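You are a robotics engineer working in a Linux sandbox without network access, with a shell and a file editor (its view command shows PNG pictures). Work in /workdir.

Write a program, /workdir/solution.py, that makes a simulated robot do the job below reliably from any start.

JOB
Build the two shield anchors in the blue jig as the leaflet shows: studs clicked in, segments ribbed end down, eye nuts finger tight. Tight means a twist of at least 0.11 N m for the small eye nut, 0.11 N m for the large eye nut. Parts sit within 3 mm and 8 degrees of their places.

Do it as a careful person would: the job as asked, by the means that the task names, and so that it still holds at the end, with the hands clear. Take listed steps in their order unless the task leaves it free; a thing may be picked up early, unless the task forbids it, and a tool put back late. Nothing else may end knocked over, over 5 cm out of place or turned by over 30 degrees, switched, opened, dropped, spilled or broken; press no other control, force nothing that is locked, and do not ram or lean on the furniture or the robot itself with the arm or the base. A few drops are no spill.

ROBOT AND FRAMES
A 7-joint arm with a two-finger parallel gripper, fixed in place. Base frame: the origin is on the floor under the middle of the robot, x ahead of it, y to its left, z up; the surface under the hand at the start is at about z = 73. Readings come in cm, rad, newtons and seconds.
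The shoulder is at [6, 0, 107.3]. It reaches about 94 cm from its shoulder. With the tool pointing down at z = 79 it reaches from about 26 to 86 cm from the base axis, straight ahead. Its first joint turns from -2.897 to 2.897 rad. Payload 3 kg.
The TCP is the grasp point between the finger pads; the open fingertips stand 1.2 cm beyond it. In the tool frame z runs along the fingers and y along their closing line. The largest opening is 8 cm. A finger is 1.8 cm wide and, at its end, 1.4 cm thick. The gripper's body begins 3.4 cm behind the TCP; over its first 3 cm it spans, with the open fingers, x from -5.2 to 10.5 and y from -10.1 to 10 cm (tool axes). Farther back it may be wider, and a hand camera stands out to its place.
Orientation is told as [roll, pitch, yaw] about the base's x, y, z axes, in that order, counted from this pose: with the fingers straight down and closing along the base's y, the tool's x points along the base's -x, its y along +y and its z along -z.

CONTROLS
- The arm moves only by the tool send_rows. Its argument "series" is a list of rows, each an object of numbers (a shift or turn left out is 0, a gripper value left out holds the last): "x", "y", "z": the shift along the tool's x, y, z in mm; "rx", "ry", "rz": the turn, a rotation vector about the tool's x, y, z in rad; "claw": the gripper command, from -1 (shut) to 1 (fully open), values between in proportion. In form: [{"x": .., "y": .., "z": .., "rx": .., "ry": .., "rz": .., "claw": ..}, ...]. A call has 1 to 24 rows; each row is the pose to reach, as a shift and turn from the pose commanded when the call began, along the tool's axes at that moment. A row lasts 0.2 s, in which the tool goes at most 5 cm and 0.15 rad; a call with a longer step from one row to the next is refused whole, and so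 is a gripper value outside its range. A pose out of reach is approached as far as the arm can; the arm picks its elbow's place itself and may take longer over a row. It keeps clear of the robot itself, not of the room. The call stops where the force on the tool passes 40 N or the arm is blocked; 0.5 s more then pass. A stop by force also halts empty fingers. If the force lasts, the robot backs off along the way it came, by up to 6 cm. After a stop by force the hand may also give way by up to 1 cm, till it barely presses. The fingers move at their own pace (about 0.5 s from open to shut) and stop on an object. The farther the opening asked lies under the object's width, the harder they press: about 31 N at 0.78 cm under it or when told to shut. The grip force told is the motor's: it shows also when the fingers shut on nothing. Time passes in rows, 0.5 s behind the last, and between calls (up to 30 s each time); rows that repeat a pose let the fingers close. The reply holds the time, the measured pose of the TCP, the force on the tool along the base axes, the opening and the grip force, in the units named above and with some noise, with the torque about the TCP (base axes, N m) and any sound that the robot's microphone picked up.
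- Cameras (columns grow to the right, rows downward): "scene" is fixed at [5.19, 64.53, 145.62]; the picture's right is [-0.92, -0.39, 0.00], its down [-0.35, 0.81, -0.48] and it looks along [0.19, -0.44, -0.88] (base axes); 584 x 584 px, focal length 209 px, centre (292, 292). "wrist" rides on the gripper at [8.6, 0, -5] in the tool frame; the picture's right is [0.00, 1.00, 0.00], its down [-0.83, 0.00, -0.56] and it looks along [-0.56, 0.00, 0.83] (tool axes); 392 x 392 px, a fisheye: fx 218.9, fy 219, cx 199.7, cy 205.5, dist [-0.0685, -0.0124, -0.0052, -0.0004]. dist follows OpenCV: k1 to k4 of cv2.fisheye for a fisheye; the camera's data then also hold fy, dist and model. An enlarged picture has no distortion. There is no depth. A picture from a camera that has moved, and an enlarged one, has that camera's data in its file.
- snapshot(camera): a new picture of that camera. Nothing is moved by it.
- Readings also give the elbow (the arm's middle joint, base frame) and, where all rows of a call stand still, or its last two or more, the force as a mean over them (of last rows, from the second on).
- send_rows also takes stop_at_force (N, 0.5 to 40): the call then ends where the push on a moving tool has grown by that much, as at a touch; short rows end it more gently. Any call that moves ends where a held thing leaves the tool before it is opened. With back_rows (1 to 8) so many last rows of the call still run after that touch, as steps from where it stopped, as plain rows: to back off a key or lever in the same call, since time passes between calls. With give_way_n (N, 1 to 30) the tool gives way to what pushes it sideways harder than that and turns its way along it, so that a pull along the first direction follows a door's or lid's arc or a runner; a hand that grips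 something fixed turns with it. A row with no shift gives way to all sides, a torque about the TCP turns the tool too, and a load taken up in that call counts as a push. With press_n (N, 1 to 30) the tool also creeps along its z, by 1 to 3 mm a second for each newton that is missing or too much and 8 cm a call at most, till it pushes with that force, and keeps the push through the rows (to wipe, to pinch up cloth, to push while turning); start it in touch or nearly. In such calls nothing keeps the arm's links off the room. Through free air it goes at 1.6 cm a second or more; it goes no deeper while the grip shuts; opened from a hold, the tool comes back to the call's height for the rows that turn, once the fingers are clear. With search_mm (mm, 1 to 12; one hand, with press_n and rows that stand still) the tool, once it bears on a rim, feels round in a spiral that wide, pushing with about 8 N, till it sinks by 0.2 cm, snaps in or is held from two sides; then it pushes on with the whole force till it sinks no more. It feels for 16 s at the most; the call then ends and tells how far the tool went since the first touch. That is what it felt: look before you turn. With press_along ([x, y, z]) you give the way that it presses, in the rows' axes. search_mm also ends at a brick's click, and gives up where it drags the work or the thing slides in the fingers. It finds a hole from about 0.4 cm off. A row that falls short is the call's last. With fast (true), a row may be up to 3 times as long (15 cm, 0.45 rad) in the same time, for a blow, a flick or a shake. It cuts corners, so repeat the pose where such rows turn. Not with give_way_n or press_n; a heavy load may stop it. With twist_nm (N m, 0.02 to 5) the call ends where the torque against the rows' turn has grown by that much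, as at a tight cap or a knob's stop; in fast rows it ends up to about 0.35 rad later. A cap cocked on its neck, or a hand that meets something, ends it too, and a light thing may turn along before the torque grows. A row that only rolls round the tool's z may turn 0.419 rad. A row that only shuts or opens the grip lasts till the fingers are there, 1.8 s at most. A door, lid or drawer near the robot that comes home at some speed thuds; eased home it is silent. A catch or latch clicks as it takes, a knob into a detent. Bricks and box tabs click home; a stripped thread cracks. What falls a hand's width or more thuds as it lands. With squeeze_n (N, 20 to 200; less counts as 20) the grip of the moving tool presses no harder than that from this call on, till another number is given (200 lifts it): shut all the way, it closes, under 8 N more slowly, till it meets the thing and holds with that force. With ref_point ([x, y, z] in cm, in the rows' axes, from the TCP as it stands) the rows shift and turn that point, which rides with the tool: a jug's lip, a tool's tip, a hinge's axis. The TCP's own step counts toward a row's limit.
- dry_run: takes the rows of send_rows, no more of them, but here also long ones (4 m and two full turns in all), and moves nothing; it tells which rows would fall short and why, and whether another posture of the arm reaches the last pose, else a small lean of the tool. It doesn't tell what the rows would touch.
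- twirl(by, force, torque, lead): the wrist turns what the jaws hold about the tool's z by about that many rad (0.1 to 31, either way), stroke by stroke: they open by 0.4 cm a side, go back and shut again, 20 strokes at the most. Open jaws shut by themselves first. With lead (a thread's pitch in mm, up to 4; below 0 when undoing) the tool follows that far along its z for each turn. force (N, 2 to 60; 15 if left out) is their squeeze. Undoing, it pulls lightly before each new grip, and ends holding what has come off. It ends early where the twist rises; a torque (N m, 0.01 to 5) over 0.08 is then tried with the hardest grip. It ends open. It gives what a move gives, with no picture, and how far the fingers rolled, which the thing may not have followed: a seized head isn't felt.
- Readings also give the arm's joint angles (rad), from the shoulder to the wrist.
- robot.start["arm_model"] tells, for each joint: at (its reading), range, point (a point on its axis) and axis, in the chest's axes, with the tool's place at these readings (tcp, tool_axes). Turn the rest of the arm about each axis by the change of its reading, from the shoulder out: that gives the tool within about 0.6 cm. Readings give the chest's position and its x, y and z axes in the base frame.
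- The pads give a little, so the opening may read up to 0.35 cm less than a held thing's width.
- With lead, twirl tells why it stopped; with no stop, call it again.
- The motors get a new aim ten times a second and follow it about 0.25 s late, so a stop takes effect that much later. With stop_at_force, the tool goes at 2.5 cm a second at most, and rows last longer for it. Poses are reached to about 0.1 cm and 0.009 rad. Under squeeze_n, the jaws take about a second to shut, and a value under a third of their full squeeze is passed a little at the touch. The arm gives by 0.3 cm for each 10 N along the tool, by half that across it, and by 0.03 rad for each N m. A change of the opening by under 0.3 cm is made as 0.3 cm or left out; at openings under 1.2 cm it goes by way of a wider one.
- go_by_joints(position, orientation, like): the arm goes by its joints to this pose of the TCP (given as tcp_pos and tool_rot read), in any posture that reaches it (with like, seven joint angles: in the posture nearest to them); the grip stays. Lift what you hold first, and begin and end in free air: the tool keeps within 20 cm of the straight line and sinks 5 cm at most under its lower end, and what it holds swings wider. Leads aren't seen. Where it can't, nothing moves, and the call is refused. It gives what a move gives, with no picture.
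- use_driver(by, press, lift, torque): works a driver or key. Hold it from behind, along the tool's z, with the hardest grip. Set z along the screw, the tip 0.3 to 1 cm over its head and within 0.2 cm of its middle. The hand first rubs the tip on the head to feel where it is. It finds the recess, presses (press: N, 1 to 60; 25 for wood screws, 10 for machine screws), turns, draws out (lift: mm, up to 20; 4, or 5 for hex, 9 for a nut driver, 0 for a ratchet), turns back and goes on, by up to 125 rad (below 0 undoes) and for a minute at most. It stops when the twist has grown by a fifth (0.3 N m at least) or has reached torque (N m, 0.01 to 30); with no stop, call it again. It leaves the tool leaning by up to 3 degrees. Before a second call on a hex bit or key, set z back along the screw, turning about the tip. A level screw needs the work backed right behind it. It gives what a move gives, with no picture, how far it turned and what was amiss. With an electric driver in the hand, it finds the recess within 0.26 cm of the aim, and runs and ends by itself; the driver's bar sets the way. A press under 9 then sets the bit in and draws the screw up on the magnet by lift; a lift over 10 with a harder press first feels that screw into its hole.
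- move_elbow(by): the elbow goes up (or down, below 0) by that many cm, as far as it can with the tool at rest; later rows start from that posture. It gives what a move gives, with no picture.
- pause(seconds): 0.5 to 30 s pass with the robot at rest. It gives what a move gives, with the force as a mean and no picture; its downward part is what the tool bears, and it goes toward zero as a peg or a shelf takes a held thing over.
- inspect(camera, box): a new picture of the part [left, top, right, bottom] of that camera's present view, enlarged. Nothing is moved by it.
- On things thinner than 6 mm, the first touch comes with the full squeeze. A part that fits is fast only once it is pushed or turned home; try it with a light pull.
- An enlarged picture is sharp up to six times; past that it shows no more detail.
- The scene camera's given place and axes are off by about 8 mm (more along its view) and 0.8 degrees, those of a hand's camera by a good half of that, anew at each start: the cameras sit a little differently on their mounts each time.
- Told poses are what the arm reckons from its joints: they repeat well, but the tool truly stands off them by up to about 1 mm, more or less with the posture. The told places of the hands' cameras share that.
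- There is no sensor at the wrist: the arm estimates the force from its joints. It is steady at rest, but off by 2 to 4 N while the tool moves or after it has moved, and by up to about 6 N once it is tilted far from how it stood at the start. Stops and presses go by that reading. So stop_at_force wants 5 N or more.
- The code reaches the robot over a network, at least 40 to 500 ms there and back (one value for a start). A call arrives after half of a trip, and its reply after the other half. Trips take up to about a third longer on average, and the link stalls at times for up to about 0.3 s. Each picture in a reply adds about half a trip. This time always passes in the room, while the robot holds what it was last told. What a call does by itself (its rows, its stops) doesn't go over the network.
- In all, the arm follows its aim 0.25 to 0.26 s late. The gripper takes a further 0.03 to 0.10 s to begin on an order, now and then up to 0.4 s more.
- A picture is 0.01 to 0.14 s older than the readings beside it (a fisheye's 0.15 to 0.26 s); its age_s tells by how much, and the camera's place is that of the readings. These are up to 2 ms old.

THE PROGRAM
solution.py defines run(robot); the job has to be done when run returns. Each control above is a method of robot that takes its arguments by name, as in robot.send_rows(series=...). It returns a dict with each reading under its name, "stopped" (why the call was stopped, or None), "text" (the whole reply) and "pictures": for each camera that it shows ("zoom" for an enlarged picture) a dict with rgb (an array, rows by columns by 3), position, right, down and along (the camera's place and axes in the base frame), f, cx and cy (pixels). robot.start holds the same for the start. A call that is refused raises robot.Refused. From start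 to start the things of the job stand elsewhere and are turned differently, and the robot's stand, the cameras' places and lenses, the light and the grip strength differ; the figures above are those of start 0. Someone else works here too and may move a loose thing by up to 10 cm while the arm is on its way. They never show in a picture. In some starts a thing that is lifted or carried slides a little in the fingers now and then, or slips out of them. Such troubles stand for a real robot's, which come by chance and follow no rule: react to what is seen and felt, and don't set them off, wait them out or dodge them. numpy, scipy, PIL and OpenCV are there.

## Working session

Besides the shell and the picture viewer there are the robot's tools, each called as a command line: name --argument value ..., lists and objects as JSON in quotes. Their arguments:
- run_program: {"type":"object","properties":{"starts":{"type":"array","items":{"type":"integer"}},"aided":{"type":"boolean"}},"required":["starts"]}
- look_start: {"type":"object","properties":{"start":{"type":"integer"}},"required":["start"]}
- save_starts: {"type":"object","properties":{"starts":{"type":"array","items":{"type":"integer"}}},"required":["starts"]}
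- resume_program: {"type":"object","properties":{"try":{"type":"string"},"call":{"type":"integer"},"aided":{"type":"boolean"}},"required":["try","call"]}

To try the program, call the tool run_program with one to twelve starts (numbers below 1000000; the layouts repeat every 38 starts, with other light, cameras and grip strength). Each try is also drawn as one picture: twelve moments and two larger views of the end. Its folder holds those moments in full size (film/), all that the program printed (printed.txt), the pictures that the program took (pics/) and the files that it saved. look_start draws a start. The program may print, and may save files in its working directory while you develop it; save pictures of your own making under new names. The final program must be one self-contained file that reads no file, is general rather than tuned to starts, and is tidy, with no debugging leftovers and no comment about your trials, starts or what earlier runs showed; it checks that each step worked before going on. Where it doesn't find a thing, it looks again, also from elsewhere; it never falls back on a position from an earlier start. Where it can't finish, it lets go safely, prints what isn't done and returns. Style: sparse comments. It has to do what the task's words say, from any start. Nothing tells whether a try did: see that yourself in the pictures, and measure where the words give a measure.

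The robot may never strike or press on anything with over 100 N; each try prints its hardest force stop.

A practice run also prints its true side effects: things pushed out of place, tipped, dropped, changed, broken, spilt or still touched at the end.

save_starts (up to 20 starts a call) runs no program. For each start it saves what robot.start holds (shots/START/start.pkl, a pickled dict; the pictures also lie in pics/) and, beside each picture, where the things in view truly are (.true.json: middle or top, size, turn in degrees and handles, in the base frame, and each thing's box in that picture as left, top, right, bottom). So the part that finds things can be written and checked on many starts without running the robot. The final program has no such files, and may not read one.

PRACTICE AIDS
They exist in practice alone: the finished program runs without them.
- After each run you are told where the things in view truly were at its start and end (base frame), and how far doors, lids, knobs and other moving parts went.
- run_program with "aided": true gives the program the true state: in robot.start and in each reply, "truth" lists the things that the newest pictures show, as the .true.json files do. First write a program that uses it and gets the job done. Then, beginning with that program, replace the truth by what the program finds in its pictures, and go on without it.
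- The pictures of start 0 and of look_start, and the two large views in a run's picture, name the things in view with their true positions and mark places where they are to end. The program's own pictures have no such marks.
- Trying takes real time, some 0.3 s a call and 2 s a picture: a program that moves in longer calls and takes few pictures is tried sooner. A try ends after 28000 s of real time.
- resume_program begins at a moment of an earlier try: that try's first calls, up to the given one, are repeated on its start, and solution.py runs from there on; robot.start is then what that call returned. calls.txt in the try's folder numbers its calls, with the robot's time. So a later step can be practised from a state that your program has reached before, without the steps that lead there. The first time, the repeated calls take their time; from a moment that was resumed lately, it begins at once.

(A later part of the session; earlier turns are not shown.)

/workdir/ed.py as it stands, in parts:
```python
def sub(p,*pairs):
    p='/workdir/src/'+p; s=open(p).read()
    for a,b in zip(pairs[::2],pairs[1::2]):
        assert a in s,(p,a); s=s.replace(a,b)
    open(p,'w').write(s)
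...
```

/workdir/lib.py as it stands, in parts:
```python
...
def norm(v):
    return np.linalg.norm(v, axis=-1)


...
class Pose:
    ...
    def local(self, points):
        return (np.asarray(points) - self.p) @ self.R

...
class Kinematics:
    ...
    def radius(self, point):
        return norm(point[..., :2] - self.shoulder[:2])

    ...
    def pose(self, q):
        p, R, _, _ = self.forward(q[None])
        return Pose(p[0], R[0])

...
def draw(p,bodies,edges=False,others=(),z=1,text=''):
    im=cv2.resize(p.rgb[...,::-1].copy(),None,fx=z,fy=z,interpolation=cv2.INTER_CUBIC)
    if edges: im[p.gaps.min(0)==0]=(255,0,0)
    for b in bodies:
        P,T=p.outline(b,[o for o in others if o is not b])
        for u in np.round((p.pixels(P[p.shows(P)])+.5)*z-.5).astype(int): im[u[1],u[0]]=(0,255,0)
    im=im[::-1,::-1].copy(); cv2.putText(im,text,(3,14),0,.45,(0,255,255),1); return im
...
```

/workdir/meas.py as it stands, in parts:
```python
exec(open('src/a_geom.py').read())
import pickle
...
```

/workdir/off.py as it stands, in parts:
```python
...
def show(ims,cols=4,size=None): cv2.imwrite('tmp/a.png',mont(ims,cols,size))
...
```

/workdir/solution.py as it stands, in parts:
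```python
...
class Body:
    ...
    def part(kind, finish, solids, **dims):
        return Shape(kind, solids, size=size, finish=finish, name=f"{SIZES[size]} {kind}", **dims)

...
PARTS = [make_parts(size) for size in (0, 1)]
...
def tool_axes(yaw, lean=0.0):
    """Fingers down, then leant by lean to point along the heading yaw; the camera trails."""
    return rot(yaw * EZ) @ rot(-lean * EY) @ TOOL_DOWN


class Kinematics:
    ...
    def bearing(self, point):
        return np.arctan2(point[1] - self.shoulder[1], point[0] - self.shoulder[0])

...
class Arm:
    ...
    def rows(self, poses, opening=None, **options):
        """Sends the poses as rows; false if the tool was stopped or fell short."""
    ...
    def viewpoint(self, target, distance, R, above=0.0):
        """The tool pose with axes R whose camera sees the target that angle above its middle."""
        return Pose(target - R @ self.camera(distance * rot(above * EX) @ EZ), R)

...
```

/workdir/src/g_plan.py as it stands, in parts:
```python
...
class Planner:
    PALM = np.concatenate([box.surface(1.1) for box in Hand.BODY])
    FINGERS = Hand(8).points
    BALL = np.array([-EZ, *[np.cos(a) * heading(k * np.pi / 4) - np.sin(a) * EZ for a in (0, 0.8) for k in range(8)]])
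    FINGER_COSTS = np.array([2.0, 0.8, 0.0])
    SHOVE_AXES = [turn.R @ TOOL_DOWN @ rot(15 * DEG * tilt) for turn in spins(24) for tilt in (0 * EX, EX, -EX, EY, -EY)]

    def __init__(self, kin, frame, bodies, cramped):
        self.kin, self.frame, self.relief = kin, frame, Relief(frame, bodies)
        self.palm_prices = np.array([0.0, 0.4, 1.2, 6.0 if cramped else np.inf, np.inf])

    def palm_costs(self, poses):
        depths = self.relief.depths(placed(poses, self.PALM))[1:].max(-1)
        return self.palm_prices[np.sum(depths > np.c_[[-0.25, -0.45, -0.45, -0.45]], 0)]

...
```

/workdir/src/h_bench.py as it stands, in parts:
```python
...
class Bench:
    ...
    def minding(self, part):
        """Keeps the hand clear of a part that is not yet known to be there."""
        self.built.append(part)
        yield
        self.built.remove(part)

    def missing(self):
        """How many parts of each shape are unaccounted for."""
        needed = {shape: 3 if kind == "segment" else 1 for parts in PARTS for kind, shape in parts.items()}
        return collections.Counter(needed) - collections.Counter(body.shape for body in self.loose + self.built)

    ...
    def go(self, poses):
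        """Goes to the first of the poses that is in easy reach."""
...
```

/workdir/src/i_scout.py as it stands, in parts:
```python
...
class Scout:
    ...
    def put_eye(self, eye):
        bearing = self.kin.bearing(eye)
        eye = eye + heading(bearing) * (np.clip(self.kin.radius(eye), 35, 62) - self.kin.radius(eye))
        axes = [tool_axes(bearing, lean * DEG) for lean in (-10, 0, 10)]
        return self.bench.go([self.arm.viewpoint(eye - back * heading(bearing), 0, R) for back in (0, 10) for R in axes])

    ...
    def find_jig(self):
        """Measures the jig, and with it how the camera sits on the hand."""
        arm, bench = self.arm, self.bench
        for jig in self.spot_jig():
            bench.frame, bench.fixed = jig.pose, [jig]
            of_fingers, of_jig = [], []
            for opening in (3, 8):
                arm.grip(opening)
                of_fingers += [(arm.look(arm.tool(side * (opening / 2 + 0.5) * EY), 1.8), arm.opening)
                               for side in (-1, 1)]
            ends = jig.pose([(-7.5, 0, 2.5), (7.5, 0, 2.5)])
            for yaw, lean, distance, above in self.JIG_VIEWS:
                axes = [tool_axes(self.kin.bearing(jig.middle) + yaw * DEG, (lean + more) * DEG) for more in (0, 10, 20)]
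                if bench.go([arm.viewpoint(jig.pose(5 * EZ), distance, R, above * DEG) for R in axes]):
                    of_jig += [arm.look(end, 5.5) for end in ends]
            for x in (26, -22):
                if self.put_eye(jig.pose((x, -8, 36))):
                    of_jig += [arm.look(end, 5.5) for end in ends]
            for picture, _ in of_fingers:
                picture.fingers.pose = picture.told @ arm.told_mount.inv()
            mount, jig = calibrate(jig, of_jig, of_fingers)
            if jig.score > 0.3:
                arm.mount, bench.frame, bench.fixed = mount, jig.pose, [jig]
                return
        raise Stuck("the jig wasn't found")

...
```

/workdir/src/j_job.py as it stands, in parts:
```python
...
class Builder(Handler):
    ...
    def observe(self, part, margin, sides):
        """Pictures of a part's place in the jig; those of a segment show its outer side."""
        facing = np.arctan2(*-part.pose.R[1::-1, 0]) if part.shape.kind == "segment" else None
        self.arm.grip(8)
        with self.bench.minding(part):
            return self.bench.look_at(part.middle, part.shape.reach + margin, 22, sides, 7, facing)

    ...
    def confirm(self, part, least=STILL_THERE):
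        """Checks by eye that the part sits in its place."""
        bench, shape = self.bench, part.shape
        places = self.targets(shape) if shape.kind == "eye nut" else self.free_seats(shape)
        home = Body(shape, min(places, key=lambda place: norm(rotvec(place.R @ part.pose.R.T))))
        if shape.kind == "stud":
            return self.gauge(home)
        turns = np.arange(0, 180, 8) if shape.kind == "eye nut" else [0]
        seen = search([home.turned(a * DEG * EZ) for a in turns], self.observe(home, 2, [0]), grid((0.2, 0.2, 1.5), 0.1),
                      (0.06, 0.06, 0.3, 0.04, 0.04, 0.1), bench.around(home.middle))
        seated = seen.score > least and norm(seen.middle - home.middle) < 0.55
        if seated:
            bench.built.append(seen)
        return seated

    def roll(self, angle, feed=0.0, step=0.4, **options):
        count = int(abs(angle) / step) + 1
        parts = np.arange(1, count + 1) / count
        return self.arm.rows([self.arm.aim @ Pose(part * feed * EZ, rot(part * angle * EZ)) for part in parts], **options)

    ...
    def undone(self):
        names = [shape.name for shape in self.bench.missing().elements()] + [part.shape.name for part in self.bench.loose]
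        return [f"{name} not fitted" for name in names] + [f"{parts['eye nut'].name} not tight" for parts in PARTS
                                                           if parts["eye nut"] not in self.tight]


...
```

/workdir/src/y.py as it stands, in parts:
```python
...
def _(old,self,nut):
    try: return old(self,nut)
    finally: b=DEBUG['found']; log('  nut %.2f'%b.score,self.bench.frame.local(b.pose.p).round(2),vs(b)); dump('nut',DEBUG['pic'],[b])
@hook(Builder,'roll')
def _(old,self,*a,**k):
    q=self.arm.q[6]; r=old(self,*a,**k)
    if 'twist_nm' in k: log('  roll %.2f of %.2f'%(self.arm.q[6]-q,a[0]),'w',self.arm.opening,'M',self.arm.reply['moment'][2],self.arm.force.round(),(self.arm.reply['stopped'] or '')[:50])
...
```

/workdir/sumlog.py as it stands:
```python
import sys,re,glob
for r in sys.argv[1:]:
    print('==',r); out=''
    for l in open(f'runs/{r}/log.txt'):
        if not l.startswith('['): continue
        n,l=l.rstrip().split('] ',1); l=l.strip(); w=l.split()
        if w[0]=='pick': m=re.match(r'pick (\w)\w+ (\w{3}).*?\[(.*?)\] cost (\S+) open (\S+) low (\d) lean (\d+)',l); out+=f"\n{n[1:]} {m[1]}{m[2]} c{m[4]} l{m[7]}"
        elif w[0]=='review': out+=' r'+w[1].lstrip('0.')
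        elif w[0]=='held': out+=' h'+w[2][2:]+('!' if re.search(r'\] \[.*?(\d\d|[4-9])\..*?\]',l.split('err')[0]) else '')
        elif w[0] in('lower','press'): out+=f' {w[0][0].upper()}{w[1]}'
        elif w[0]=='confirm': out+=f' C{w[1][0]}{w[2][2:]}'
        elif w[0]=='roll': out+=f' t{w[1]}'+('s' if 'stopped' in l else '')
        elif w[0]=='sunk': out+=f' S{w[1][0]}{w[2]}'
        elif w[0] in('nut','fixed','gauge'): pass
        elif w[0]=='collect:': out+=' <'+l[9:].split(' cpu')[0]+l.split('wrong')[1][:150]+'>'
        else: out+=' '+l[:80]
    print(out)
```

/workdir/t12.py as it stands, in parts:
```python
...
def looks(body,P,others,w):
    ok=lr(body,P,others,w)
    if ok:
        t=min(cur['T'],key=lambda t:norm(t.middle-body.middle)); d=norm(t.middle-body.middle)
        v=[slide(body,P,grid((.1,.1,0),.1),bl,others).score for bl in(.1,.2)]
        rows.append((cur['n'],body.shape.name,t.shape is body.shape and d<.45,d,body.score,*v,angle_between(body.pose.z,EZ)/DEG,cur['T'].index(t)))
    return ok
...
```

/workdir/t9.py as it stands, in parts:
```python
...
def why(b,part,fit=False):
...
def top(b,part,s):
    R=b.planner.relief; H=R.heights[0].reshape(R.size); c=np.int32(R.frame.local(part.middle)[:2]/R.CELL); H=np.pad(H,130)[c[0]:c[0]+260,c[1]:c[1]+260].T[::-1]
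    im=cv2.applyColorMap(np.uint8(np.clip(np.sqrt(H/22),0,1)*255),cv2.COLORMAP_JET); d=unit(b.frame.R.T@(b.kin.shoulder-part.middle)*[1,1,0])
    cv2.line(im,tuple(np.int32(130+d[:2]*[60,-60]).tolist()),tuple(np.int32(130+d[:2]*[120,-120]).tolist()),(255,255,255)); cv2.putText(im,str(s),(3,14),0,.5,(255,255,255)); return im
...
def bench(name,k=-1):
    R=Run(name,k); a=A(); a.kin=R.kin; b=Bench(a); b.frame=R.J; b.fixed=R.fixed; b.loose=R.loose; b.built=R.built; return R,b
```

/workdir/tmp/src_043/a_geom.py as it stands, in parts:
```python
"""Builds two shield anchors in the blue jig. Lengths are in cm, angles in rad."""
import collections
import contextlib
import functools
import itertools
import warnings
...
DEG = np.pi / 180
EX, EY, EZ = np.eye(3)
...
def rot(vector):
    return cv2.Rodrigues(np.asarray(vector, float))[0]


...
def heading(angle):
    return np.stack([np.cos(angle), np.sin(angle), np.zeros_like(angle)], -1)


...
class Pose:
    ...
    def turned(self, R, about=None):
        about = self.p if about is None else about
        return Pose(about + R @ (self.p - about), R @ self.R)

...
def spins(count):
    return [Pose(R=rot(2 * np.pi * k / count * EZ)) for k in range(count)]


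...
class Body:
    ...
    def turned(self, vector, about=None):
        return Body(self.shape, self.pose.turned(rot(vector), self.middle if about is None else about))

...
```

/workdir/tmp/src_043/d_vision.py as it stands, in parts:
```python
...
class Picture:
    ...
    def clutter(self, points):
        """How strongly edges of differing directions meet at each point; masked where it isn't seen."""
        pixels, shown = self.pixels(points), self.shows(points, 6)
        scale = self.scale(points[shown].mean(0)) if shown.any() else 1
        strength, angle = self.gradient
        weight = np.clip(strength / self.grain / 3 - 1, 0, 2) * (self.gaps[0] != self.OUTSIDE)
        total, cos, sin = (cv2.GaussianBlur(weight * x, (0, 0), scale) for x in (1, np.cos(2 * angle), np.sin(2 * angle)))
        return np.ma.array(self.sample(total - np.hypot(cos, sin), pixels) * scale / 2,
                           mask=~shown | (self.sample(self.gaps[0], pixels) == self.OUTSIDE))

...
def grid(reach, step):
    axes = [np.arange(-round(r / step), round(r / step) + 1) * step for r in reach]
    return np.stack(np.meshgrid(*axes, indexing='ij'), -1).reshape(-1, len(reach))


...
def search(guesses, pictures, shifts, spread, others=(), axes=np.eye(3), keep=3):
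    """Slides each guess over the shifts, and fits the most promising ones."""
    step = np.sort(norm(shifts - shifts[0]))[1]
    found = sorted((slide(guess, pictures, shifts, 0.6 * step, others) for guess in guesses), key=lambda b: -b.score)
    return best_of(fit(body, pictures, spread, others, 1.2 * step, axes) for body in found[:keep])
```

```bash
cd /workdir && cat > tmp/e.py <<'E'
from ed import *
sub('a_geom.py','"""Builds two shield anchors in the blue jig. Lengths are in cm, angles in rad."""',
'''"""Builds two shield anchors in the blue jig.

The wrist camera finds things by fitting their models to the edges in its pictures. Each part is picked up,
measured in the fingers, fitted by touch and checked by eye. Lengths are in cm, angles in rad.
"""''')
sub('d_vision.py','''        total, cos, sin = (cv2.GaussianBlur(weight * x, (0, 0), scale) for x in (1, np.cos(2 * angle), np.sin(2 * angle)))''',
'''        total, cos, sin = (cv2.GaussianBlur(weight * x, (0, 0), scale)
                           for x in (1, np.cos(2 * angle), np.sin(2 * angle)))''')
sub('g_plan.py','''rot(15 * DEG * tilt) for turn in spins(24)''','''rot(15 * DEG * tilt)
                  for turn in spins(24)''')
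sub('i_scout.py','''        return self.bench.go([self.arm.viewpoint(eye - back * heading(bearing), 0, R) for back in (0, 10) for R in axes])''',
'''        return self.bench.go([self.arm.viewpoint(at, 0, R) for at in (eye, eye - 10 * heading(bearing)) for R in axes])''',
'''                axes = [tool_axes(self.kin.bearing(jig.middle) + yaw * DEG, (lean + more) * DEG) for more in (0, 10, 20)]''',
'''                facing = self.kin.bearing(jig.middle) + yaw * DEG
                axes = [tool_axes(facing, (lean + more) * DEG) for more in (0, 10, 20)]''')
sub('j_job.py','''        turns = np.arange(0, 180, 8) if shape.kind == "eye nut" else [0]
        seen = search([home.turned(a * DEG * EZ) for a in turns], self.observe(home, 2, [0]), grid((0.2, 0.2, 1.5), 0.1),''',
'''        guesses = [home.turned(a * DEG * EZ) for a in range(0, 180 if shape.kind == "eye nut" else 1, 8)]
        seen = search(guesses, self.observe(home, 2, [0]), grid((0.2, 0.2, 1.5), 0.1),''',
'''        parts = np.arange(1, count + 1) / count
        return self.arm.rows([self.arm.aim @ Pose(part * feed * EZ, rot(part * angle * EZ)) for part in parts], **options)''',
'''        screws = [Pose(part * feed * EZ, rot(part * angle * EZ)) for part in np.arange(1, count + 1) / count]
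        return self.arm.rows([self.arm.aim @ screw for screw in screws], **options)''',
'''        names = [shape.name for shape in self.bench.missing().elements()] + [part.shape.name for part in self.bench.loose]
        return [f"{name} not fitted" for name in names] + [f"{parts['eye nut'].name} not tight" for parts in PARTS
                                                           if parts["eye nut"] not in self.tight]''',
'''        unfitted = [*self.bench.missing().elements(), *(part.shape for part in self.bench.loose)]
        slack = [parts["eye nut"] for parts in PARTS if parts["eye nut"] not in self.tight]
        return [f"{shape.name} not fitted" for shape in unfitted] + [f"{shape.name} not tight" for shape in slack]''')
sub('h_bench.py','''        yield
        self.built.remove(part)''','''        try:
            yield
        finally:
            self.built.remove(part)''')
E
python tmp/e.py && ./mk.sh && cat src/[a-w]_*.py > solution.py && python -m py_compile solution.py && awk 'length>120' solution.py; cp -r src tmp/src_045; md5sum solution.py
```

```text
f22f8c3cc89ac032ddaeeefbe70459ce  solution.py
```

run_program --starts '[200,201,202,203,204,205,206,207,208,209,210,211]'

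```text
start 200: the program ran to its end; ended at 1163 s after 820 calls; force stops 0; side effects: none; picture: runs/045_start200/film.png
truly, at the start (base frame, cm): small shield segment middle [34.1, 63.8, 77.6], turned -24.0 degrees; small shield segment middle [38.6, 61.7, 77.6], turned -24.0 degrees; small shield segment middle [43.2, 59.7, 77.6], turned -24.0 degrees; small spring band middle [27.3, 35.7, 73.5], turned -74.0 degrees; small shield ferrule middle [59.6, 44.1, 73.6], turned 66.0 degrees; small shield washer middle [45.0, 50.1, 74.8], turned -24.0 degrees; large shield segment middle [55.4, 16.9, 77.3], turned -91.0 degrees; large shield segment middle [74.2, 27.4, 77.3], turned 56.0 degrees; large shield segment middle [77.3, 12.4, 78.2], turned -49.0 degrees; large spring band middle [72.3, 33.4, 73.5], turned -4.0 degrees; large shield ferrule middle [59.9, 1.1, 74.1], turned 115.0 degrees; large shield washer middle [74.9, 2.9, 74.8], turned -49.0 degrees; small cone stud middle [48.6, 57.2, 79.3], turned -24.0 degrees; small eye nut middle [40.4, 24.4, 74.2], turned -102.0 degrees; large cone stud middle [81.2, 7.8, 80.1], turned -49.0 degrees; large eye nut middle [89.3, 23.9, 74.5], turned -19.0 degrees
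truly, at the end (base frame, cm): small spring band middle [52.3, 38.2, 80.2], turned -89.0 degrees; small shield washer middle [52.4, 38.2, 83.7], turned -31.0 degrees; large shield segment middle [60.4, 29.3, 80.3], turned 75.0 degrees; large shield segment middle [61.8, 27.8, 80.3], turned -166.0 degrees; large spring band middle [61.6, 29.0, 80.2], turned -22.0 degrees; large shield ferrule middle [61.6, 29.0, 84.2], turned 145.0 degrees; large shield washer middle [61.6, 29.0, 84.9], turned -16.0 degrees; small eye nut middle [52.3, 38.2, 86.9], turned -93.0 degrees; large eye nut middle [61.5, 29.0, 88.8], turned 27.0 degrees; large shield parts board middle [70.3, 8.2, 74.3], turned -49.0 degrees; shield anchor leaflet middle [67.3, 62.6, 86.3], turned -46.0 degrees
Both anchors are built and tight.

start 201: the program ran to its end; ended at 973 s after 735 calls; force stops 0; side effects: none; picture: runs/045_start201/film.png
truly, at the start (base frame, cm): small shield segment middle [26.6, 66.2, 77.6], turned -49.0 degrees; small shield segment middle [29.9, 62.4, 77.6], turned -49.0 degrees; small shield washer middle [27.4, 52.9, 74.8], turned -49.0 degrees; large shield segment middle [42.2, 44.4, 77.3], turned 108.0 degrees; large shield segment middle [38.4, 24.2, 77.3], turned -65.0 degrees; large shield segment middle [71.6, 21.6, 78.2], turned -48.0 degrees; large spring band middle [31.3, 32.1, 73.5], turned 127.0 degrees; large shield ferrule middle [37.5, 15.9, 73.6], turned -72.0 degrees; large shield washer middle [69.2, 12.1, 74.8], turned -48.0 degrees; small cone stud middle [33.8, 57.8, 79.3], turned -49.0 degrees; small eye nut middle [27.6, 26.1, 74.2], turned 124.0 degrees; large cone stud middle [75.5, 17.0, 80.1], turned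 -48.0 degrees; large eye nut middle [58.2, 17.8, 75.4], turned -143.0 degrees; large shield parts board middle [64.6, 17.3, 74.3], turned -48.0 degrees
truly, at the end (base frame, cm): small shield segment middle [35.4, 42.4, 79.7], turned -44.0 degrees; small shield segment middle [34.9, 40.7, 79.7], turned -165.0 degrees; small spring band middle [34.7, 41.7, 80.2], turned -60.0 degrees; small shield washer middle [34.7, 41.7, 83.7], turned -31.0 degrees; large shield segment middle [44.2, 31.4, 80.3], turned -165.0 degrees; large shield segment middle [42.7, 32.8, 80.3], turned 75.0 degrees; large spring band middle [43.8, 32.5, 80.2], turned 153.0 degrees; large shield ferrule middle [43.8, 32.6, 84.2], turned -26.0 degrees; large shield washer middle [43.9, 32.6, 84.9], turned 15.0 degrees; small cone stud middle [34.6, 41.7, 79.8], turned -61.0 degrees; small eye nut middle [34.6, 41.7, 86.9], turned 178.0 degrees; large cone stud middle [43.8, 32.5, 80.6], turned -14.0 degrees; large eye nut middle [43.8, 32.5, 88.8], turned 71.0 degrees; shield anchor leaflet middle [64.1, 52.8, 86.3], turned -47.0 degrees; small shield parts board middle [22.8, 58.2, 74.3], turned -49.0 degrees
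truly, parts that move: desk fan speed dial turns from 0 (shut) to 120 (open) degrees: 0 at the start, 0 to 0 on the way, 0 at the end
Both anchors are built and tight.

start 202: the program ran to its end; ended at 1421 s after 889 calls; force stops 0; side effects: none; picture: runs/045_start202/film.png
truly, at the start (base frame, cm): small shield segment middle [16.7, 75.0, 77.6], turned -42.0 degrees; small shield segment middle [20.5, 71.7, 77.6], turned -42.0 degrees; small spring band middle [7.1, 64.3, 74.4], turned 109.0 degrees; small shield washer middle [19.2, 62.0, 74.8], turned -42.0 degrees; large shield segment middle [50.3, 52.8, 77.3], turned 166.0 degrees; large shield segment middle [49.6, 59.5, 77.3], turned -108.0 degrees; large shield segment middle [66.9, 42.6, 78.2], turned -33.0 degrees; large spring band middle [44.2, 28.6, 73.5], turned -153.0 degrees; large shield ferrule middle [27.0, 43.5, 73.6], turned -30.0 degrees; large shield washer middle [67.1, 32.8, 74.8], turned -33.0 degrees; small cone stud middle [24.9, 67.6, 79.3], turned -42.0 degrees; small eye nut middle [36.4, 72.2, 74.2], turned -3.0 degrees; large cone stud middle [71.9, 39.3, 80.1], turned -33.0 degrees; large eye nut middle [77.6, 21.3, 74.5], turned -21.0 degrees; large shield parts board middle [61.2, 36.6, 74.3], turned -33.0 degrees
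truly, at the end (base frame, cm): large shield segment middle [44.1, 45.5, 80.3], turned -165.0 degrees; large shield segment middle [42.7, 47.0, 80.3], turned 75.0 degrees; large spring band middle [43.9, 46.7, 80.2], turned -74.0 degrees; large shield ferrule middle [43.8, 46.7, 84.2], turned -62.0 degrees; large shield washer middle [43.9, 46.7, 84.9], turned -16.0 degrees; small eye nut middle [34.6, 55.9, 86.9], turned -140.0 degrees; large cone stud middle [43.8, 46.7, 80.6], turned -13.0 degrees; large eye nut middle [43.8, 46.7, 88.8], turned 57.0 degrees; shield anchor leaflet middle [62.0, 71.8, 86.3], turned -42.0 degrees; small shield parts board middle [14.0, 66.6, 74.3], turned -42.0 degrees
truly, parts that move: desk fan vanes turns from 0 (shut) to 180 (open) degrees: 0 at the start, 0 to 0 on the way, 0 at the end; desk fan speed dial turns from 0 (shut) to 120 (open) degrees: 0 at the start, 0 to 0 on the way, 0 at the end
the small segment slipped out
the large segment slipped out
Both anchors are built and tight.

start 203: the program ran to its end; ended at 2574 s after 1383 calls; force stops 0; side effects: none; picture: runs/045_start203/film.png
truly, at the start (base frame, cm): small shield segment middle [63.2, 29.1, 77.6], turned -90.0 degrees; small shield segment middle [63.2, 24.1, 77.6], turned -90.0 degrees; small shield segment middle [63.2, 19.1, 77.6], turned -90.0 degrees; small spring band middle [38.0, -4.7, 73.5], turned -170.0 degrees; small shield ferrule middle [39.7, 4.7, 73.6], turned -37.0 degrees; small shield washer middle [55.1, 13.6, 74.8], turned -90.0 degrees; large shield segment middle [62.7, -11.0, 77.3], turned -159.0 degrees; large shield segment middle [63.1, -16.9, 77.3], turned 151.0 degrees; large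 shield segment middle [62.7, -20.8, 77.3], turned 177.0 degrees; large spring band middle [34.0, -38.8, 73.5], turned -145.0 degrees; large shield ferrule middle [41.0, -21.3, 74.1], turned -12.0 degrees; large shield washer middle [50.0, -41.5, 74.8], turned -90.0 degrees; small cone stud middle [63.1, 13.1, 79.3], turned -90.0 degrees; small eye nut middle [47.0, 14.4, 75.1], turned 58.0 degrees; large cone stud middle [58.0, -42.0, 80.1], turned -90.0 degrees; large eye nut middle [56.3, -55.5, 74.5], turned 61.0 degrees
truly, at the end (base frame, cm): small shield segment middle [53.5, -0.9, 79.7], turned 150.0 degrees; small shield segment middle [55.0, 0.0, 79.7], turned -90.0 degrees; small spring band middle [54.0, 0.1, 80.2], turned -104.0 degrees; small shield ferrule middle [54.0, 0.0, 83.0], turned -7.0 degrees; small shield washer middle [54.0, 0.0, 83.7], turned -105.0 degrees; large shield segment middle [53.4, -11.9, 80.3], turned 30.0 degrees; large shield segment middle [53.4, -14.0, 80.3], turned 150.0 degrees; large spring band middle [54.0, -12.9, 80.2], turned -111.0 degrees; large shield ferrule middle [54.1, -13.0, 84.2], turned -54.0 degrees; large shield washer middle [54.1, -13.0, 84.9], turned -61.0 degrees; small cone stud middle [54.0, 0.0, 79.8], turned -102.0 degrees; small eye nut middle [54.0, 0.0, 86.9], turned 144.0 degrees; large cone stud middle [54.0, -13.0, 80.6], turned -73.0 degrees; large eye nut middle [54.0, -13.0, 88.8], turned 27.0 degrees; shield anchor leaflet middle [78.8, -0.3, 86.3], turned -88.0 degrees; large shield parts board middle [50.0, -34.5, 74.3], turned -90.0 degrees
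the large stud slipped out
the small segment slipped out
the small segment slipped out
the small segment can't be gripped where it lies
the small segment had to be shoved
the small segment had to be shoved
the small segment had to be shoved
Both anchors are built and tight.

start 204: the program ran to its end; ended at 1117 s after 815 calls; force stops 0; side effects: none; picture: runs/045_start204/film.png
truly, at the start (base frame, cm): small shield segment middle [20.1, 50.9, 77.6], turned -35.0 degrees; small shield segment middle [24.2, 48.1, 77.6], turned -35.0 degrees; small shield segment middle [28.4, 45.3, 77.6], turned -35.0 degrees; small spring band middle [38.5, 29.4, 73.5], turned 38.0 degrees; small shield ferrule middle [31.8, 67.5, 73.6], turned -89.0 degrees; small shield washer middle [28.3, 35.5, 74.8], turned -35.0 degrees; large shield segment middle [35.0, 25.8, 77.3], turned 104.0 degrees; large shield segment middle [46.2, 14.4, 77.3], turned -148.0 degrees; large shield segment middle [67.8, 6.5, 78.2], turned 13.0 degrees; large spring band middle [46.5, 41.4, 73.5], turned 35.0 degrees; large shield ferrule middle [59.2, 5.3, 74.5], turned 132.0 degrees; large shield washer middle [68.2, 0.0, 74.8], turned -52.0 degrees; small cone stud middle [33.2, 41.8, 79.3], turned -35.0 degrees; small eye nut middle [40.3, 50.2, 74.2], turned 140.0 degrees; large cone stud middle [74.8, 4.6, 80.1], turned -52.0 degrees; large eye nut middle [64.4, -6.8, 75.4], turned 135.0 degrees
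truly, at the end (base frame, cm): small shield segment middle [42.0, 33.7, 79.7], turned -164.0 degrees; small shield segment middle [42.4, 35.4, 79.7], turned -46.0 degrees; small spring band middle [41.7, 34.6, 80.2], turned 140.0 degrees; small shield washer middle [41.7, 34.7, 83.7], turned -75.0 degrees; large shield segment middle [51.2, 24.3, 80.3], turned -166.0 degrees; large shield segment middle [49.7, 25.8, 80.3], turned 76.0 degrees; large spring band middle [50.9, 25.5, 80.2], turned 90.0 degrees; large shield ferrule middle [51.0, 25.5, 84.2], turned 147.0 degrees; large shield washer middle [50.9, 25.5, 84.9], turned -16.0 degrees; small cone stud middle [41.7, 34.7, 79.8], turned -46.0 degrees; small eye nut middle [41.7, 34.7, 86.9], turned -171.0 degrees; large cone stud middle [50.9, 25.5, 80.6], turned -30.0 degrees; large eye nut middle [50.9, 25.5, 88.8], turned 73.0 degrees; shield anchor leaflet middle [72.9, 41.9, 86.3], turned -31.0 degrees; small shield parts board middle [22.5, 39.5, 74.3], turned -35.0 degrees
Both anchors are built and tight.

start 205: the program ran to its end; ended at 1221 s after 726 calls; force stops 0; side effects: none; picture: runs/045_start205/film.png
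truly, at the start (base frame, cm): small shield segment middle [19.5, 68.1, 77.6], turned -40.0 degrees; small shield segment middle [23.3, 64.9, 77.6], turned -40.0 degrees; small shield segment middle [27.1, 61.6, 77.6], turned -40.0 degrees; small spring band middle [24.9, 76.8, 73.5], turned 173.0 degrees; small shield ferrule middle [23.1, 47.5, 74.5], turned 151.0 degrees; small shield washer middle [26.1, 51.9, 74.8], turned -40.0 degrees; large shield segment middle [38.4, 34.0, 77.3], turned -148.0 degrees; large shield segment middle [76.8, 43.8, 77.3], turned 149.0 degrees; large shield segment middle [79.6, 39.1, 77.3], turned 140.0 degrees; large spring band middle [41.8, 28.7, 73.5], turned 33.0 degrees; large shield ferrule middle [52.3, 24.6, 74.5], turned 96.0 degrees; large shield washer middle [66.1, 16.4, 74.8], turned -48.0 degrees; small cone stud middle [31.7, 57.7, 79.3], turned -40.0 degrees; small eye nut middle [55.8, 53.8, 74.2], turned 99.0 degrees; large cone stud middle [72.4, 21.3, 80.1], turned -48.0 degrees; large eye nut middle [82.7, 12.5, 74.5], turned -38.0 degrees
truly, at the end (base frame, cm): small spring band middle [41.7, 48.8, 80.2], turned 156.0 degrees; small shield washer middle [41.7, 48.8, 83.7], turned -41.0 degrees; large shield segment middle [51.2, 38.4, 80.3], turned -166.0 degrees; large shield segment middle [49.7, 39.9, 80.3], turned 75.0 degrees; large spring band middle [50.9, 39.6, 80.2], turned 46.0 degrees; large shield ferrule middle [50.9, 39.6, 84.2], turned 109.0 degrees; large shield washer middle [50.9, 39.7, 84.9], turned -16.0 degrees; small eye nut middle [41.7, 48.8, 86.9], turned -86.0 degrees; large cone stud middle [50.9, 39.6, 80.6], turned -14.0 degrees; large eye nut middle [50.9, 39.6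, 88.8], turned 41.0 degrees; small shield parts board middle [20.8, 56.4, 74.3], turned -40.0 degrees; shield anchor leaflet middle [64.0, 70.1, 86.3], turned -52.0 degrees; large shield parts board middle [61.4, 21.6, 74.3], turned -49.0 degrees
Both anchors are built and tight.

start 206: the program ran to its end; ended at 1478 s after 912 calls; force stops 0; side effects: none; picture: runs/045_start206/film.png
truly, at the start (base frame, cm): small shield segment middle [30.2, 72.9, 77.6], turned -46.0 degrees; small shield segment middle [33.7, 69.3, 77.6], turned -46.0 degrees; small shield segment middle [37.2, 65.7, 77.6], turned -46.0 degrees; small spring band middle [11.9, 51.9, 73.5], turned 161.0 degrees; small shield ferrule middle [41.4, 51.0, 74.0], turned -76.0 degrees; small shield washer middle [35.3, 56.1, 74.8], turned -46.0 degrees; large shield segment middle [63.2, 41.1, 77.3], turned 43.0 degrees; large shield segment middle [79.7, 34.6, 77.3], turned -53.0 degrees; large shield segment middle [72.4, 4.9, 77.3], turned 128.0 degrees; large spring band middle [60.5, 13.2, 74.4], turned 28.0 degrees; large shield ferrule middle [47.9, 32.1, 73.6], turned 156.0 degrees; large shield washer middle [71.8, 13.1, 74.8], turned -45.0 degrees; small cone stud middle [41.4, 61.4, 79.3], turned -46.0 degrees; small eye nut middle [39.9, 39.6, 74.2], turned 95.0 degrees; large cone stud middle [77.8, 18.4, 80.1], turned -45.0 degrees; large eye nut middle [81.5, 25.2, 74.5], turned 120.0 degrees
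truly, at the end (base frame, cm): small spring band middle [45.3, 45.3, 80.2], turned 103.0 degrees; small shield washer middle [45.2, 45.3, 83.7], turned -60.0 degrees; large shield segment middle [53.3, 36.4, 80.3], turned 75.0 degrees; large shield segment middle [55.3, 36.9, 80.3], turned -45.0 degrees; large shield segment middle [54.8, 34.9, 80.3], turned -165.0 degrees; large spring band middle [54.4, 36.0, 80.2], turned 42.0 degrees; large shield ferrule middle [54.5, 36.1, 84.2], turned 171.0 degrees; large shield washer middle [54.4, 36.1, 84.9], turned -31.0 degrees; small eye nut middle [45.2, 45.3, 86.9], turned -100.0 degrees; large cone stud middle [54.4, 36.1, 80.6], turned -30.0 degrees; large eye nut middle [54.4, 36.1, 88.8], turned 39.0 degrees; shield anchor leaflet middle [66.4, 64.2, 86.3], turned -54.0 degrees; large shield parts board middle [67.1, 18.2, 74.3], turned -45.0 degrees
the small eye nut slipped out
Both anchors are built and tight.

start 207: the program ran to its end; ended at 1367 s after 902 calls; force stops 0; side effects: none; picture: runs/045_start207/film.png
truly, at the start (base frame, cm): small shield segment middle [25.6, 70.8, 77.6], turned -44.0 degrees; small shield segment middle [29.2, 67.4, 77.6], turned -44.0 degrees; small shield segment middle [32.8, 63.9, 77.6], turned -44.0 degrees; small spring band middle [24.1, 39.9, 73.5], turned -43.0 degrees; small shield ferrule middle [54.2, 51.8, 73.6], turned 12.0 degrees; small shield washer middle [31.1, 54.3, 74.8], turned -44.0 degrees; large shield segment middle [38.6, 28.0, 77.3], turned -108.0 degrees; large shield segment middle [56.3, 41.3, 77.3], turned -159.0 degrees; large shield segment middle [82.0, 28.9, 77.3], turned 54.0 degrees; large spring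 band middle [50.1, 45.9, 73.5], turned -15.0 degrees; large shield ferrule middle [39.2, 19.2, 73.6], turned -113.0 degrees; large shield washer middle [65.9, 7.4, 74.8], turned -37.0 degrees; small cone stud middle [37.0, 59.7, 79.3], turned -44.0 degrees; small eye nut middle [32.8, 35.3, 74.2], turned -172.0 degrees; large cone stud middle [71.1, 13.4, 80.1], turned -37.0 degrees; large eye nut middle [71.2, 28.8, 74.5], turned -146.0 degrees
truly, at the end (base frame, cm): small spring band middle [41.7, 41.8, 80.2], turned -57.0 degrees; small shield washer middle [41.8, 41.7, 83.7], turned -60.0 degrees; large shield segment middle [51.2, 31.4, 80.3], turned -165.0 degrees; large shield segment middle [49.7, 32.9, 80.3], turned 75.0 degrees; large spring band middle [50.9, 32.6, 80.2], turned -16.0 degrees; large shield ferrule middle [50.9, 32.6, 84.2], turned 172.0 degrees; large shield washer middle [51.0, 32.5, 84.9], turned -15.0 degrees; small eye nut middle [41.7, 41.7, 86.9], turned -101.0 degrees; large cone stud middle [50.9, 32.5, 80.6], turned -15.0 degrees; large eye nut middle [50.9, 32.5, 88.8], turned 54.0 degrees; shield anchor leaflet middle [66.0, 61.1, 86.3], turned -42.0 degrees; large shield parts board middle [60.3, 11.6, 74.3], turned -37.0 degrees
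the small segment slipped out
Both anchors are built and tight.

start 208: the program ran to its end; ended at 1787 s after 1329 calls; force stops 0; side effects: none; picture: runs/045_start208/film.png
truly, at the start (base frame, cm): small shield segment middle [37.7, 80.8, 77.6], turned -51.0 degrees; small shield segment middle [40.8, 76.9, 77.6], turned -51.0 degrees; small shield segment middle [44.0, 73.1, 77.6], turned -51.0 degrees; small spring band middle [26.0, 57.6, 73.5], turned 142.0 degrees; small shield ferrule middle [30.2, 48.9, 73.6], turned 140.0 degrees; small shield washer middle [41.2, 63.7, 74.8], turned -51.0 degrees; large shield segment middle [48.0, 35.1, 73.6], turned 21.0 degrees; large shield segment middle [54.5, 29.4, 73.6], turned -149.0 degrees; large shield segment middle [84.5, 36.2, 77.3], turned -177.0 degrees; large spring band middle [77.6, 33.8, 73.5], turned 100.0 degrees; large shield ferrule middle [69.0, 37.4, 73.6], turned -32.0 degrees; large shield washer middle [71.0, 12.7, 74.8], turned -40.0 degrees; small cone stud middle [47.7, 68.3, 79.3], turned -51.0 degrees; small eye nut middle [44.0, 42.4, 74.2], turned 76.0 degrees; large cone stud middle [76.5, 18.6, 80.1], turned -40.0 degrees; large eye nut middle [67.3, 6.0, 75.4], turned -166.0 degrees
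truly, at the end (base frame, cm): small shield segment middle [49.1, 47.8, 79.7], turned -165.0 degrees; small shield segment middle [47.8, 49.0, 79.7], turned 75.0 degrees; small spring band middle [48.8, 48.8, 80.2], turned 137.0 degrees; small shield washer middle [48.8, 48.8, 83.7], turned -61.0 degrees; large shield segment middle [56.8, 39.9, 80.3], turned 75.0 degrees; large shield segment middle [58.3, 38.4, 80.3], turned -165.0 degrees; large shield segment middle [58.8, 40.5, 80.3], turned -46.0 degrees; large spring band middle [57.9, 39.6, 80.2], turned -178.0 degrees; large shield ferrule middle [58.0, 39.7, 84.2], turned 23.0 degrees; large shield washer middle [58.0, 39.6, 84.9], turned 0.0 degrees; small cone stud middle [48.8, 48.8, 79.8], turned -56.0 degrees; small eye nut middle [48.8, 48.8, 86.9], turned -157.0 degrees; large eye nut middle [58.0, 39.6, 88.8], turned 26.0 degrees; shield anchor leaflet middle [78.8, 62.9, 86.3], turned -41.0 degrees
the large segment slipped out
the large segment slipped out
the large segment wasn't gripped
the small ferrule slipped out
the large eye nut slipped out
Both anchors are built and tight.

start 209: the program ran to its end; ended at 1183 s after 836 calls; force stops 0; side effects: none; picture: runs/045_start209/film.png
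truly, at the start (base frame, cm): small shield segment middle [18.1, 68.5, 77.6], turned -41.0 degrees; small shield segment middle [21.9, 65.2, 77.6], turned -41.0 degrees; small shield segment middle [25.7, 61.9, 77.6], turned -41.0 degrees; small shield ferrule middle [25.4, 38.9, 73.6], turned -110.0 degrees; small shield washer middle [24.5, 52.2, 74.8], turned -41.0 degrees; large shield segment middle [38.8, 29.7, 77.3], turned -150.0 degrees; large shield segment middle [74.0, 26.6, 78.2], turned -70.0 degrees; large shield segment middle [75.6, 21.9, 78.2], turned -70.0 degrees; large spring band middle [45.6, 46.7, 73.5], turned 93.0 degrees; large shield ferrule middle [59.3, 43.6, 73.6], turned 2.0 degrees; large shield washer middle [69.9, 14.0, 74.8], turned -70.0 degrees; small cone stud middle [30.2, 57.9, 79.3], turned -41.0 degrees; small eye nut middle [35.7, 34.4, 74.2], turned 14.0 degrees; large cone stud middle [77.6, 16.2, 80.1], turned -70.0 degrees; large eye nut middle [54.9, 5.2, 74.5], turned 109.0 degrees; small shield parts board middle [19.2, 56.8, 74.3], turned -41.0 degrees
truly, at the end (base frame, cm): small shield segment middle [38.9, 46.0, 79.7], turned -46.0 degrees; small shield segment middle [38.4, 44.3, 79.7], turned -163.0 degrees; small spring band middle [38.2, 45.2, 80.2], turned 113.0 degrees; large shield segment middle [47.7, 34.9, 80.3], turned -165.0 degrees; large shield segment middle [46.2, 36.4, 80.3], turned 75.0 degrees; large spring band middle [47.4, 36.0, 80.2], turned 2.0 degrees; large shield ferrule middle [47.4, 36.1, 84.2], turned 2.0 degrees; large shield washer middle [47.3, 36.1, 84.9], turned -45.0 degrees; small cone stud middle [38.2, 45.3, 79.8], turned -45.0 degrees; small eye nut middle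 [38.2, 45.3, 86.9], turned -156.0 degrees; large cone stud middle [47.4, 36.1, 80.6], turned -45.0 degrees; large eye nut middle [47.4, 36.1, 88.8], turned 74.0 degrees; small shield parts board middle [19.2, 56.8, 74.3], turned -41.0 degrees; shield anchor leaflet middle [67.9, 60.6, 86.3], turned -40.0 degrees
truly, parts that move: desk fan vanes turns from 0 (shut) to 180 (open) degrees: 0 at the start, 0 to 0 on the way, 0 at the end
Both anchors are built and tight.

start 210: the program ran to its end; ended at 2504 s after 1476 calls; force stops 0; side effects: none; picture: runs/045_start210/film.png
truly, at the start (base frame, cm): small shield segment middle [23.2, 79.8, 77.6], turned -50.0 degrees; small shield segment middle [26.4, 76.0, 77.6], turned -50.0 degrees; small shield segment middle [29.7, 72.2, 77.6], turned -50.0 degrees; small spring band middle [32.6, 41.3, 73.5], turned 121.0 degrees; small shield ferrule middle [45.7, 70.2, 73.6], turned -85.0 degrees; small shield washer middle [27.0, 62.8, 74.8], turned -50.0 degrees; large shield segment middle [59.5, 54.2, 77.3], turned 123.0 degrees; large shield segment middle [64.3, 32.0, 78.2], turned -17.0 degrees; large shield segment middle [67.2, 29.5, 78.2], turned -146.0 degrees; large spring band middle [77.2, 17.3, 73.5], turned -9.0 degrees; large shield ferrule middle [64.0, 14.1, 74.3], turned 117.0 degrees; large shield washer middle [68.2, 23.7, 74.8], turned -45.0 degrees; small cone stud middle [33.5, 67.5, 79.3], turned -50.0 degrees; small eye nut middle [38.6, 81.1, 74.2], turned -146.0 degrees; large cone stud middle [74.2, 29.0, 80.1], turned -45.0 degrees; large eye nut middle [46.9, 22.3, 74.5], turned -10.0 degrees
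truly, at the end (base frame, cm): small shield segment middle [42.0, 54.9, 79.7], turned -165.0 degrees; small spring band middle [41.7, 55.9, 80.2], turned 120.0 degrees; small shield washer middle [41.7, 55.8, 83.8], turned -60.0 degrees; large shield segment middle [49.7, 47.0, 80.3], turned 76.0 degrees; large shield segment middle [51.2, 45.5, 80.3], turned -166.0 degrees; large spring band middle [50.9, 46.7, 80.2], turned -14.0 degrees; large shield washer middle [50.9, 46.7, 85.0], turned -15.0 degrees; small cone stud middle [41.7, 55.9, 79.8], turned -60.0 degrees; small eye nut middle [38.0, 82.3, 74.2], turned -155.0 degrees; large cone stud middle [50.9, 46.7, 80.6], turned -30.0 degrees; large eye nut middle [46.9, 22.3, 74.5], turned -10.0 degrees; small shield parts board middle [22.5, 68.1, 74.3], turned -50.0 degrees; shield anchor leaflet middle [70.5, 72.5, 86.3], turned -49.0 degrees
the small eye nut had to be shoved
the small eye nut can't be gripped where it lies
the small eye nut can't be gripped where it lies
the small eye nut can't be gripped where it lies
the small eye nut can't be gripped where it lies
the small eye nut can't be gripped where it lies
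the small eye nut has moved
Stopped: a small eye nut wasn't found.
Not done: small eye nut not fitted; large eye nut not fitted; small eye nut not tight; large eye nut not tight

start 211: the program ran to its end; ended at 698 s after 505 calls; force stops 0; side effects: none; picture: runs/045_start211/film.png
truly, at the start (base frame, cm): small shield segment middle [4.0, 76.5, 77.6], turned -43.0 degrees; small shield segment middle [7.6, 73.1, 77.6], turned -43.0 degrees; small shield segment middle [11.3, 69.7, 77.6], turned -43.0 degrees; small spring band middle [21.3, 44.6, 73.5], turned -81.0 degrees; small shield ferrule middle [-3.8, 59.3, 74.5], turned -109.0 degrees; small shield washer middle [9.9, 60.0, 74.8], turned -43.0 degrees; large shield segment middle [35.4, 62.6, 77.3], turned -116.0 degrees; large shield segment middle [48.1, 30.6, 78.2], turned 86.0 degrees; large shield segment middle [62.1, 19.9, 77.3], turned 63.0 degrees; large spring band middle [71.8, 37.4, 73.5], turned -178.0 degrees; large shield ferrule middle [46.4, 53.1, 73.6], turned -130.0 degrees; large shield washer middle [52.5, 22.5, 74.8], turned -44.0 degrees; small cone stud middle [15.7, 65.6, 79.3], turned -43.0 degrees; small eye nut middle [28.7, 73.0, 74.2], turned 154.0 degrees; large cone stud middle [58.5, 27.9, 80.1], turned -44.0 degrees; large eye nut middle [47.1, 17.4, 75.4], turned -33.0 degrees
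truly, at the end (base frame, cm): small shield segment middle [28.4, 56.7, 79.7], turned -45.0 degrees; small shield segment middle [27.8, 54.9, 79.7], turned -165.0 degrees; small shield segment middle [26.4, 56.2, 79.7], turned 75.0 degrees; small spring band middle [21.3, 44.6, 73.5], turned -81.0 degrees; small shield ferrule middle [-3.8, 59.3, 74.5], turned -109.0 degrees; small shield washer middle [9.7, 61.2, 75.0], turned -72.0 degrees; large shield segment middle [13.9, 62.6, 74.6], turned -136.0 degrees; large shield segment middle [37.1, 45.5, 80.3], turned -165.0 degrees; large shield segment middle [37.6, 47.5, 80.3], turned -45.0 degrees; large spring band middle [71.8, 37.4, 73.5], turned -178.0 degrees; large shield ferrule middle [46.4, 53.1, 73.6], turned -130.0 degrees; large shield washer middle [52.5, 22.5, 74.8], turned -44.0 degrees; small cone stud middle [27.6, 55.9, 79.8], turned -46.0 degrees; small eye nut middle [53.8, 46.7, 74.2], turned -1.0 degrees; large cone stud middle [36.8, 46.7, 80.6], turned -16.0 degrees; large eye nut middle [47.1, 17.4, 75.4], turned -33.0 degrees
the large segment slipped out
the arm found no way
Stopped: the arm found no way.
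Not done: small washer not fitted; large washer not fitted; large eye nut not fitted; small band not fitted; large band not fitted; small ferrule not fitted; large ferrule not fitted; small eye nut not fitted; large segment not fitted; small eye nut not tight; large eye nut not tight
```

```bash
cd /workdir && export OMP_NUM_THREADS=1 && tail -n 22 runs/045_start211/calls.txt | tr '\n' ';'; ls runs/045_start211 runs/045_start211/pics | tail -8; python sumlog.py 038_start58 | tail -5 | cut -c1-600; grep -h "SHOVE\|fixed\|pick small eye" runs/038_start58/log.txt runs/043_start20/log.txt | cut -c1-250; python - <<'E'
from t9 import *
R,b=bench('038_start58',0); p=[x for x in b.loose if x.shape.name=='small eye nut'][0]; b.loose=[p]
print(b.frame.local(p.middle),b.kin.radius(p.middle),b.frame.R.T@p.pose.z,b.frame.local(b.kin.shoulder),why(b,p)); b.cramped=True; print(why(b,p))
ns=[n for n,l in R.looks.items() if norm(l['c']-p.middle)<12]
show([cv2.resize(top(b,p,20),(400,400))]+[cv2.resize(draw(R.pic(n),[p,b.fixed[-1]],text=str(n)),(400,400)) for n in ns[:5]],3)
E
```

```text
478 659.8 s send_rows;479 660.0 s inspect;480 662.2 s send_rows;481 662.3 s inspect;482 664.2 s send_rows;483 665.6 s send_rows;484 668.5 s send_rows;485 668.6 s inspect;486 670.4 s send_rows;487 671.7 s send_rows;488 673.1 s send_rows;489 674.8 s send_rows;490 674.9 s inspect;491 676.3 s go_by_joints;492 678.4 s go_by_joints;493 679.8 s go_by_joints;494 681.1 s go_by_joints;495 691.6 s send_rows;496 692.6 s send_rows;497 694.0 s send_rows;498 695.3 s send_rows;499 697.6 s go_by_joints;529_zoom.json
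529_zoom.png
531_zoom.json
531_zoom.png
535_zoom.json
535_zoom.png
541_zoom.json
541_zoom.png
604 swas c0.0 l0 r73 r79 r80 h73 h76 h75 L1.11 h73 ST-0.18 L-0.03 CT77
632 lwas c0.0 l0 r74 r70 r76 h77 h82 h82 L1.36 h77 ST-0.23 L0.02 CT79 RECOVER the small eye nut can't be gripped where it lies <missing [] [] [('small eye nut', 0.87, [38.6, 81.1, 74.2], 106)]>
669 seye c3.9 l47 r62 r61 r66 h64 SETDOWN h63 h62 L-0.01
694 seye c0.5 l16 r68 r68 r69 h67 h65 h65 L0.18 h73 ST-0.24 CT77 t1.08s t0.64 t1.94 t3.04 t2.92 t2.88 t2.88 t2.90 t2.02s t0.30s
780 leye c0.8 l31 r67 r73 r74 h72 h72 h72 L0.01 h71 ST-0.39 CT76 t1.35 t3.01 t2.94 t2.93 t2.94 t0.48s t0.65 t1.69 t3.04 t1.83s t0.02s
[171] fixed [('board', [-28.8, -4.9, 0.0], 0.63), ('board', [28.0, -4.0, 0.0], 0.66), ('chest', [-46.6, 1.0, 21.9], 0.85), ('leaflet', [1.3, 22.4, 0.8], 0.78)]
[669] pick small eye nut [-26.5  15.7   1.2] cost 3.9 open 3.3 low 0 lean 47
[694] pick small eye nut [24.  -7.   2.2] cost 0.5 open 7.8 low 0 lean 16
[183] fixed [('board', [-28.7, -4.9, -0.0], 0.61), ('board', [28.0, -4.0, 0.0], 0.63), ('chest', [-46.6, 1.0, 21.9], 0.84), ('leaflet', [1.6, 22.3, 0.7], 0.67)]
[1199] pick small eye nut [-26.4  15.7   1.3] cost 3.8 open 3.3 low 0 lean 47
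[1225] pick small eye nut [ 25.5 -10.    2.1] cost 0.5 open 7.8 low 0 lean 16
[-26.457  15.643   1.222] 87.41516065661119 [-0.943  0.188 -0.275] [  7.722 -64.827  34.26 ] {'reach': 72, 'palm': 48, 'finger': 18}
{'reach': 78, 'palm': 42, 'finger': 18}Traceback (most recent call last):
  File "<stdin>", line 5, in <module>
  File "/workdir/off.py", line 27, in pic
    p=pic(s.name,sorted(int(os.path.basename(f).split('_')[0]) for f in glob.glob(f'runs/{s.name}/pics/*zoom.json'))[list(s.looks).index(n)],s.mount); p.fingers=Body(Hand(s.looks[n]['w'] if n in s.looks else 8),p.told@s.tm.inv()); p.n=n; return p
                 ~~~~~~~~~~~~~~~~~~~~~~~~~~~~~~~~~~~~~~~~~~~~~~~~~~~~~~~~~~~~~~~~~~~~~~~~~~~~~~~~~~~~~~~~~~~~~~~~~~~^^^^^^^^^^^^^^^^^^^^^^^^
IndexError: list index out of range
```

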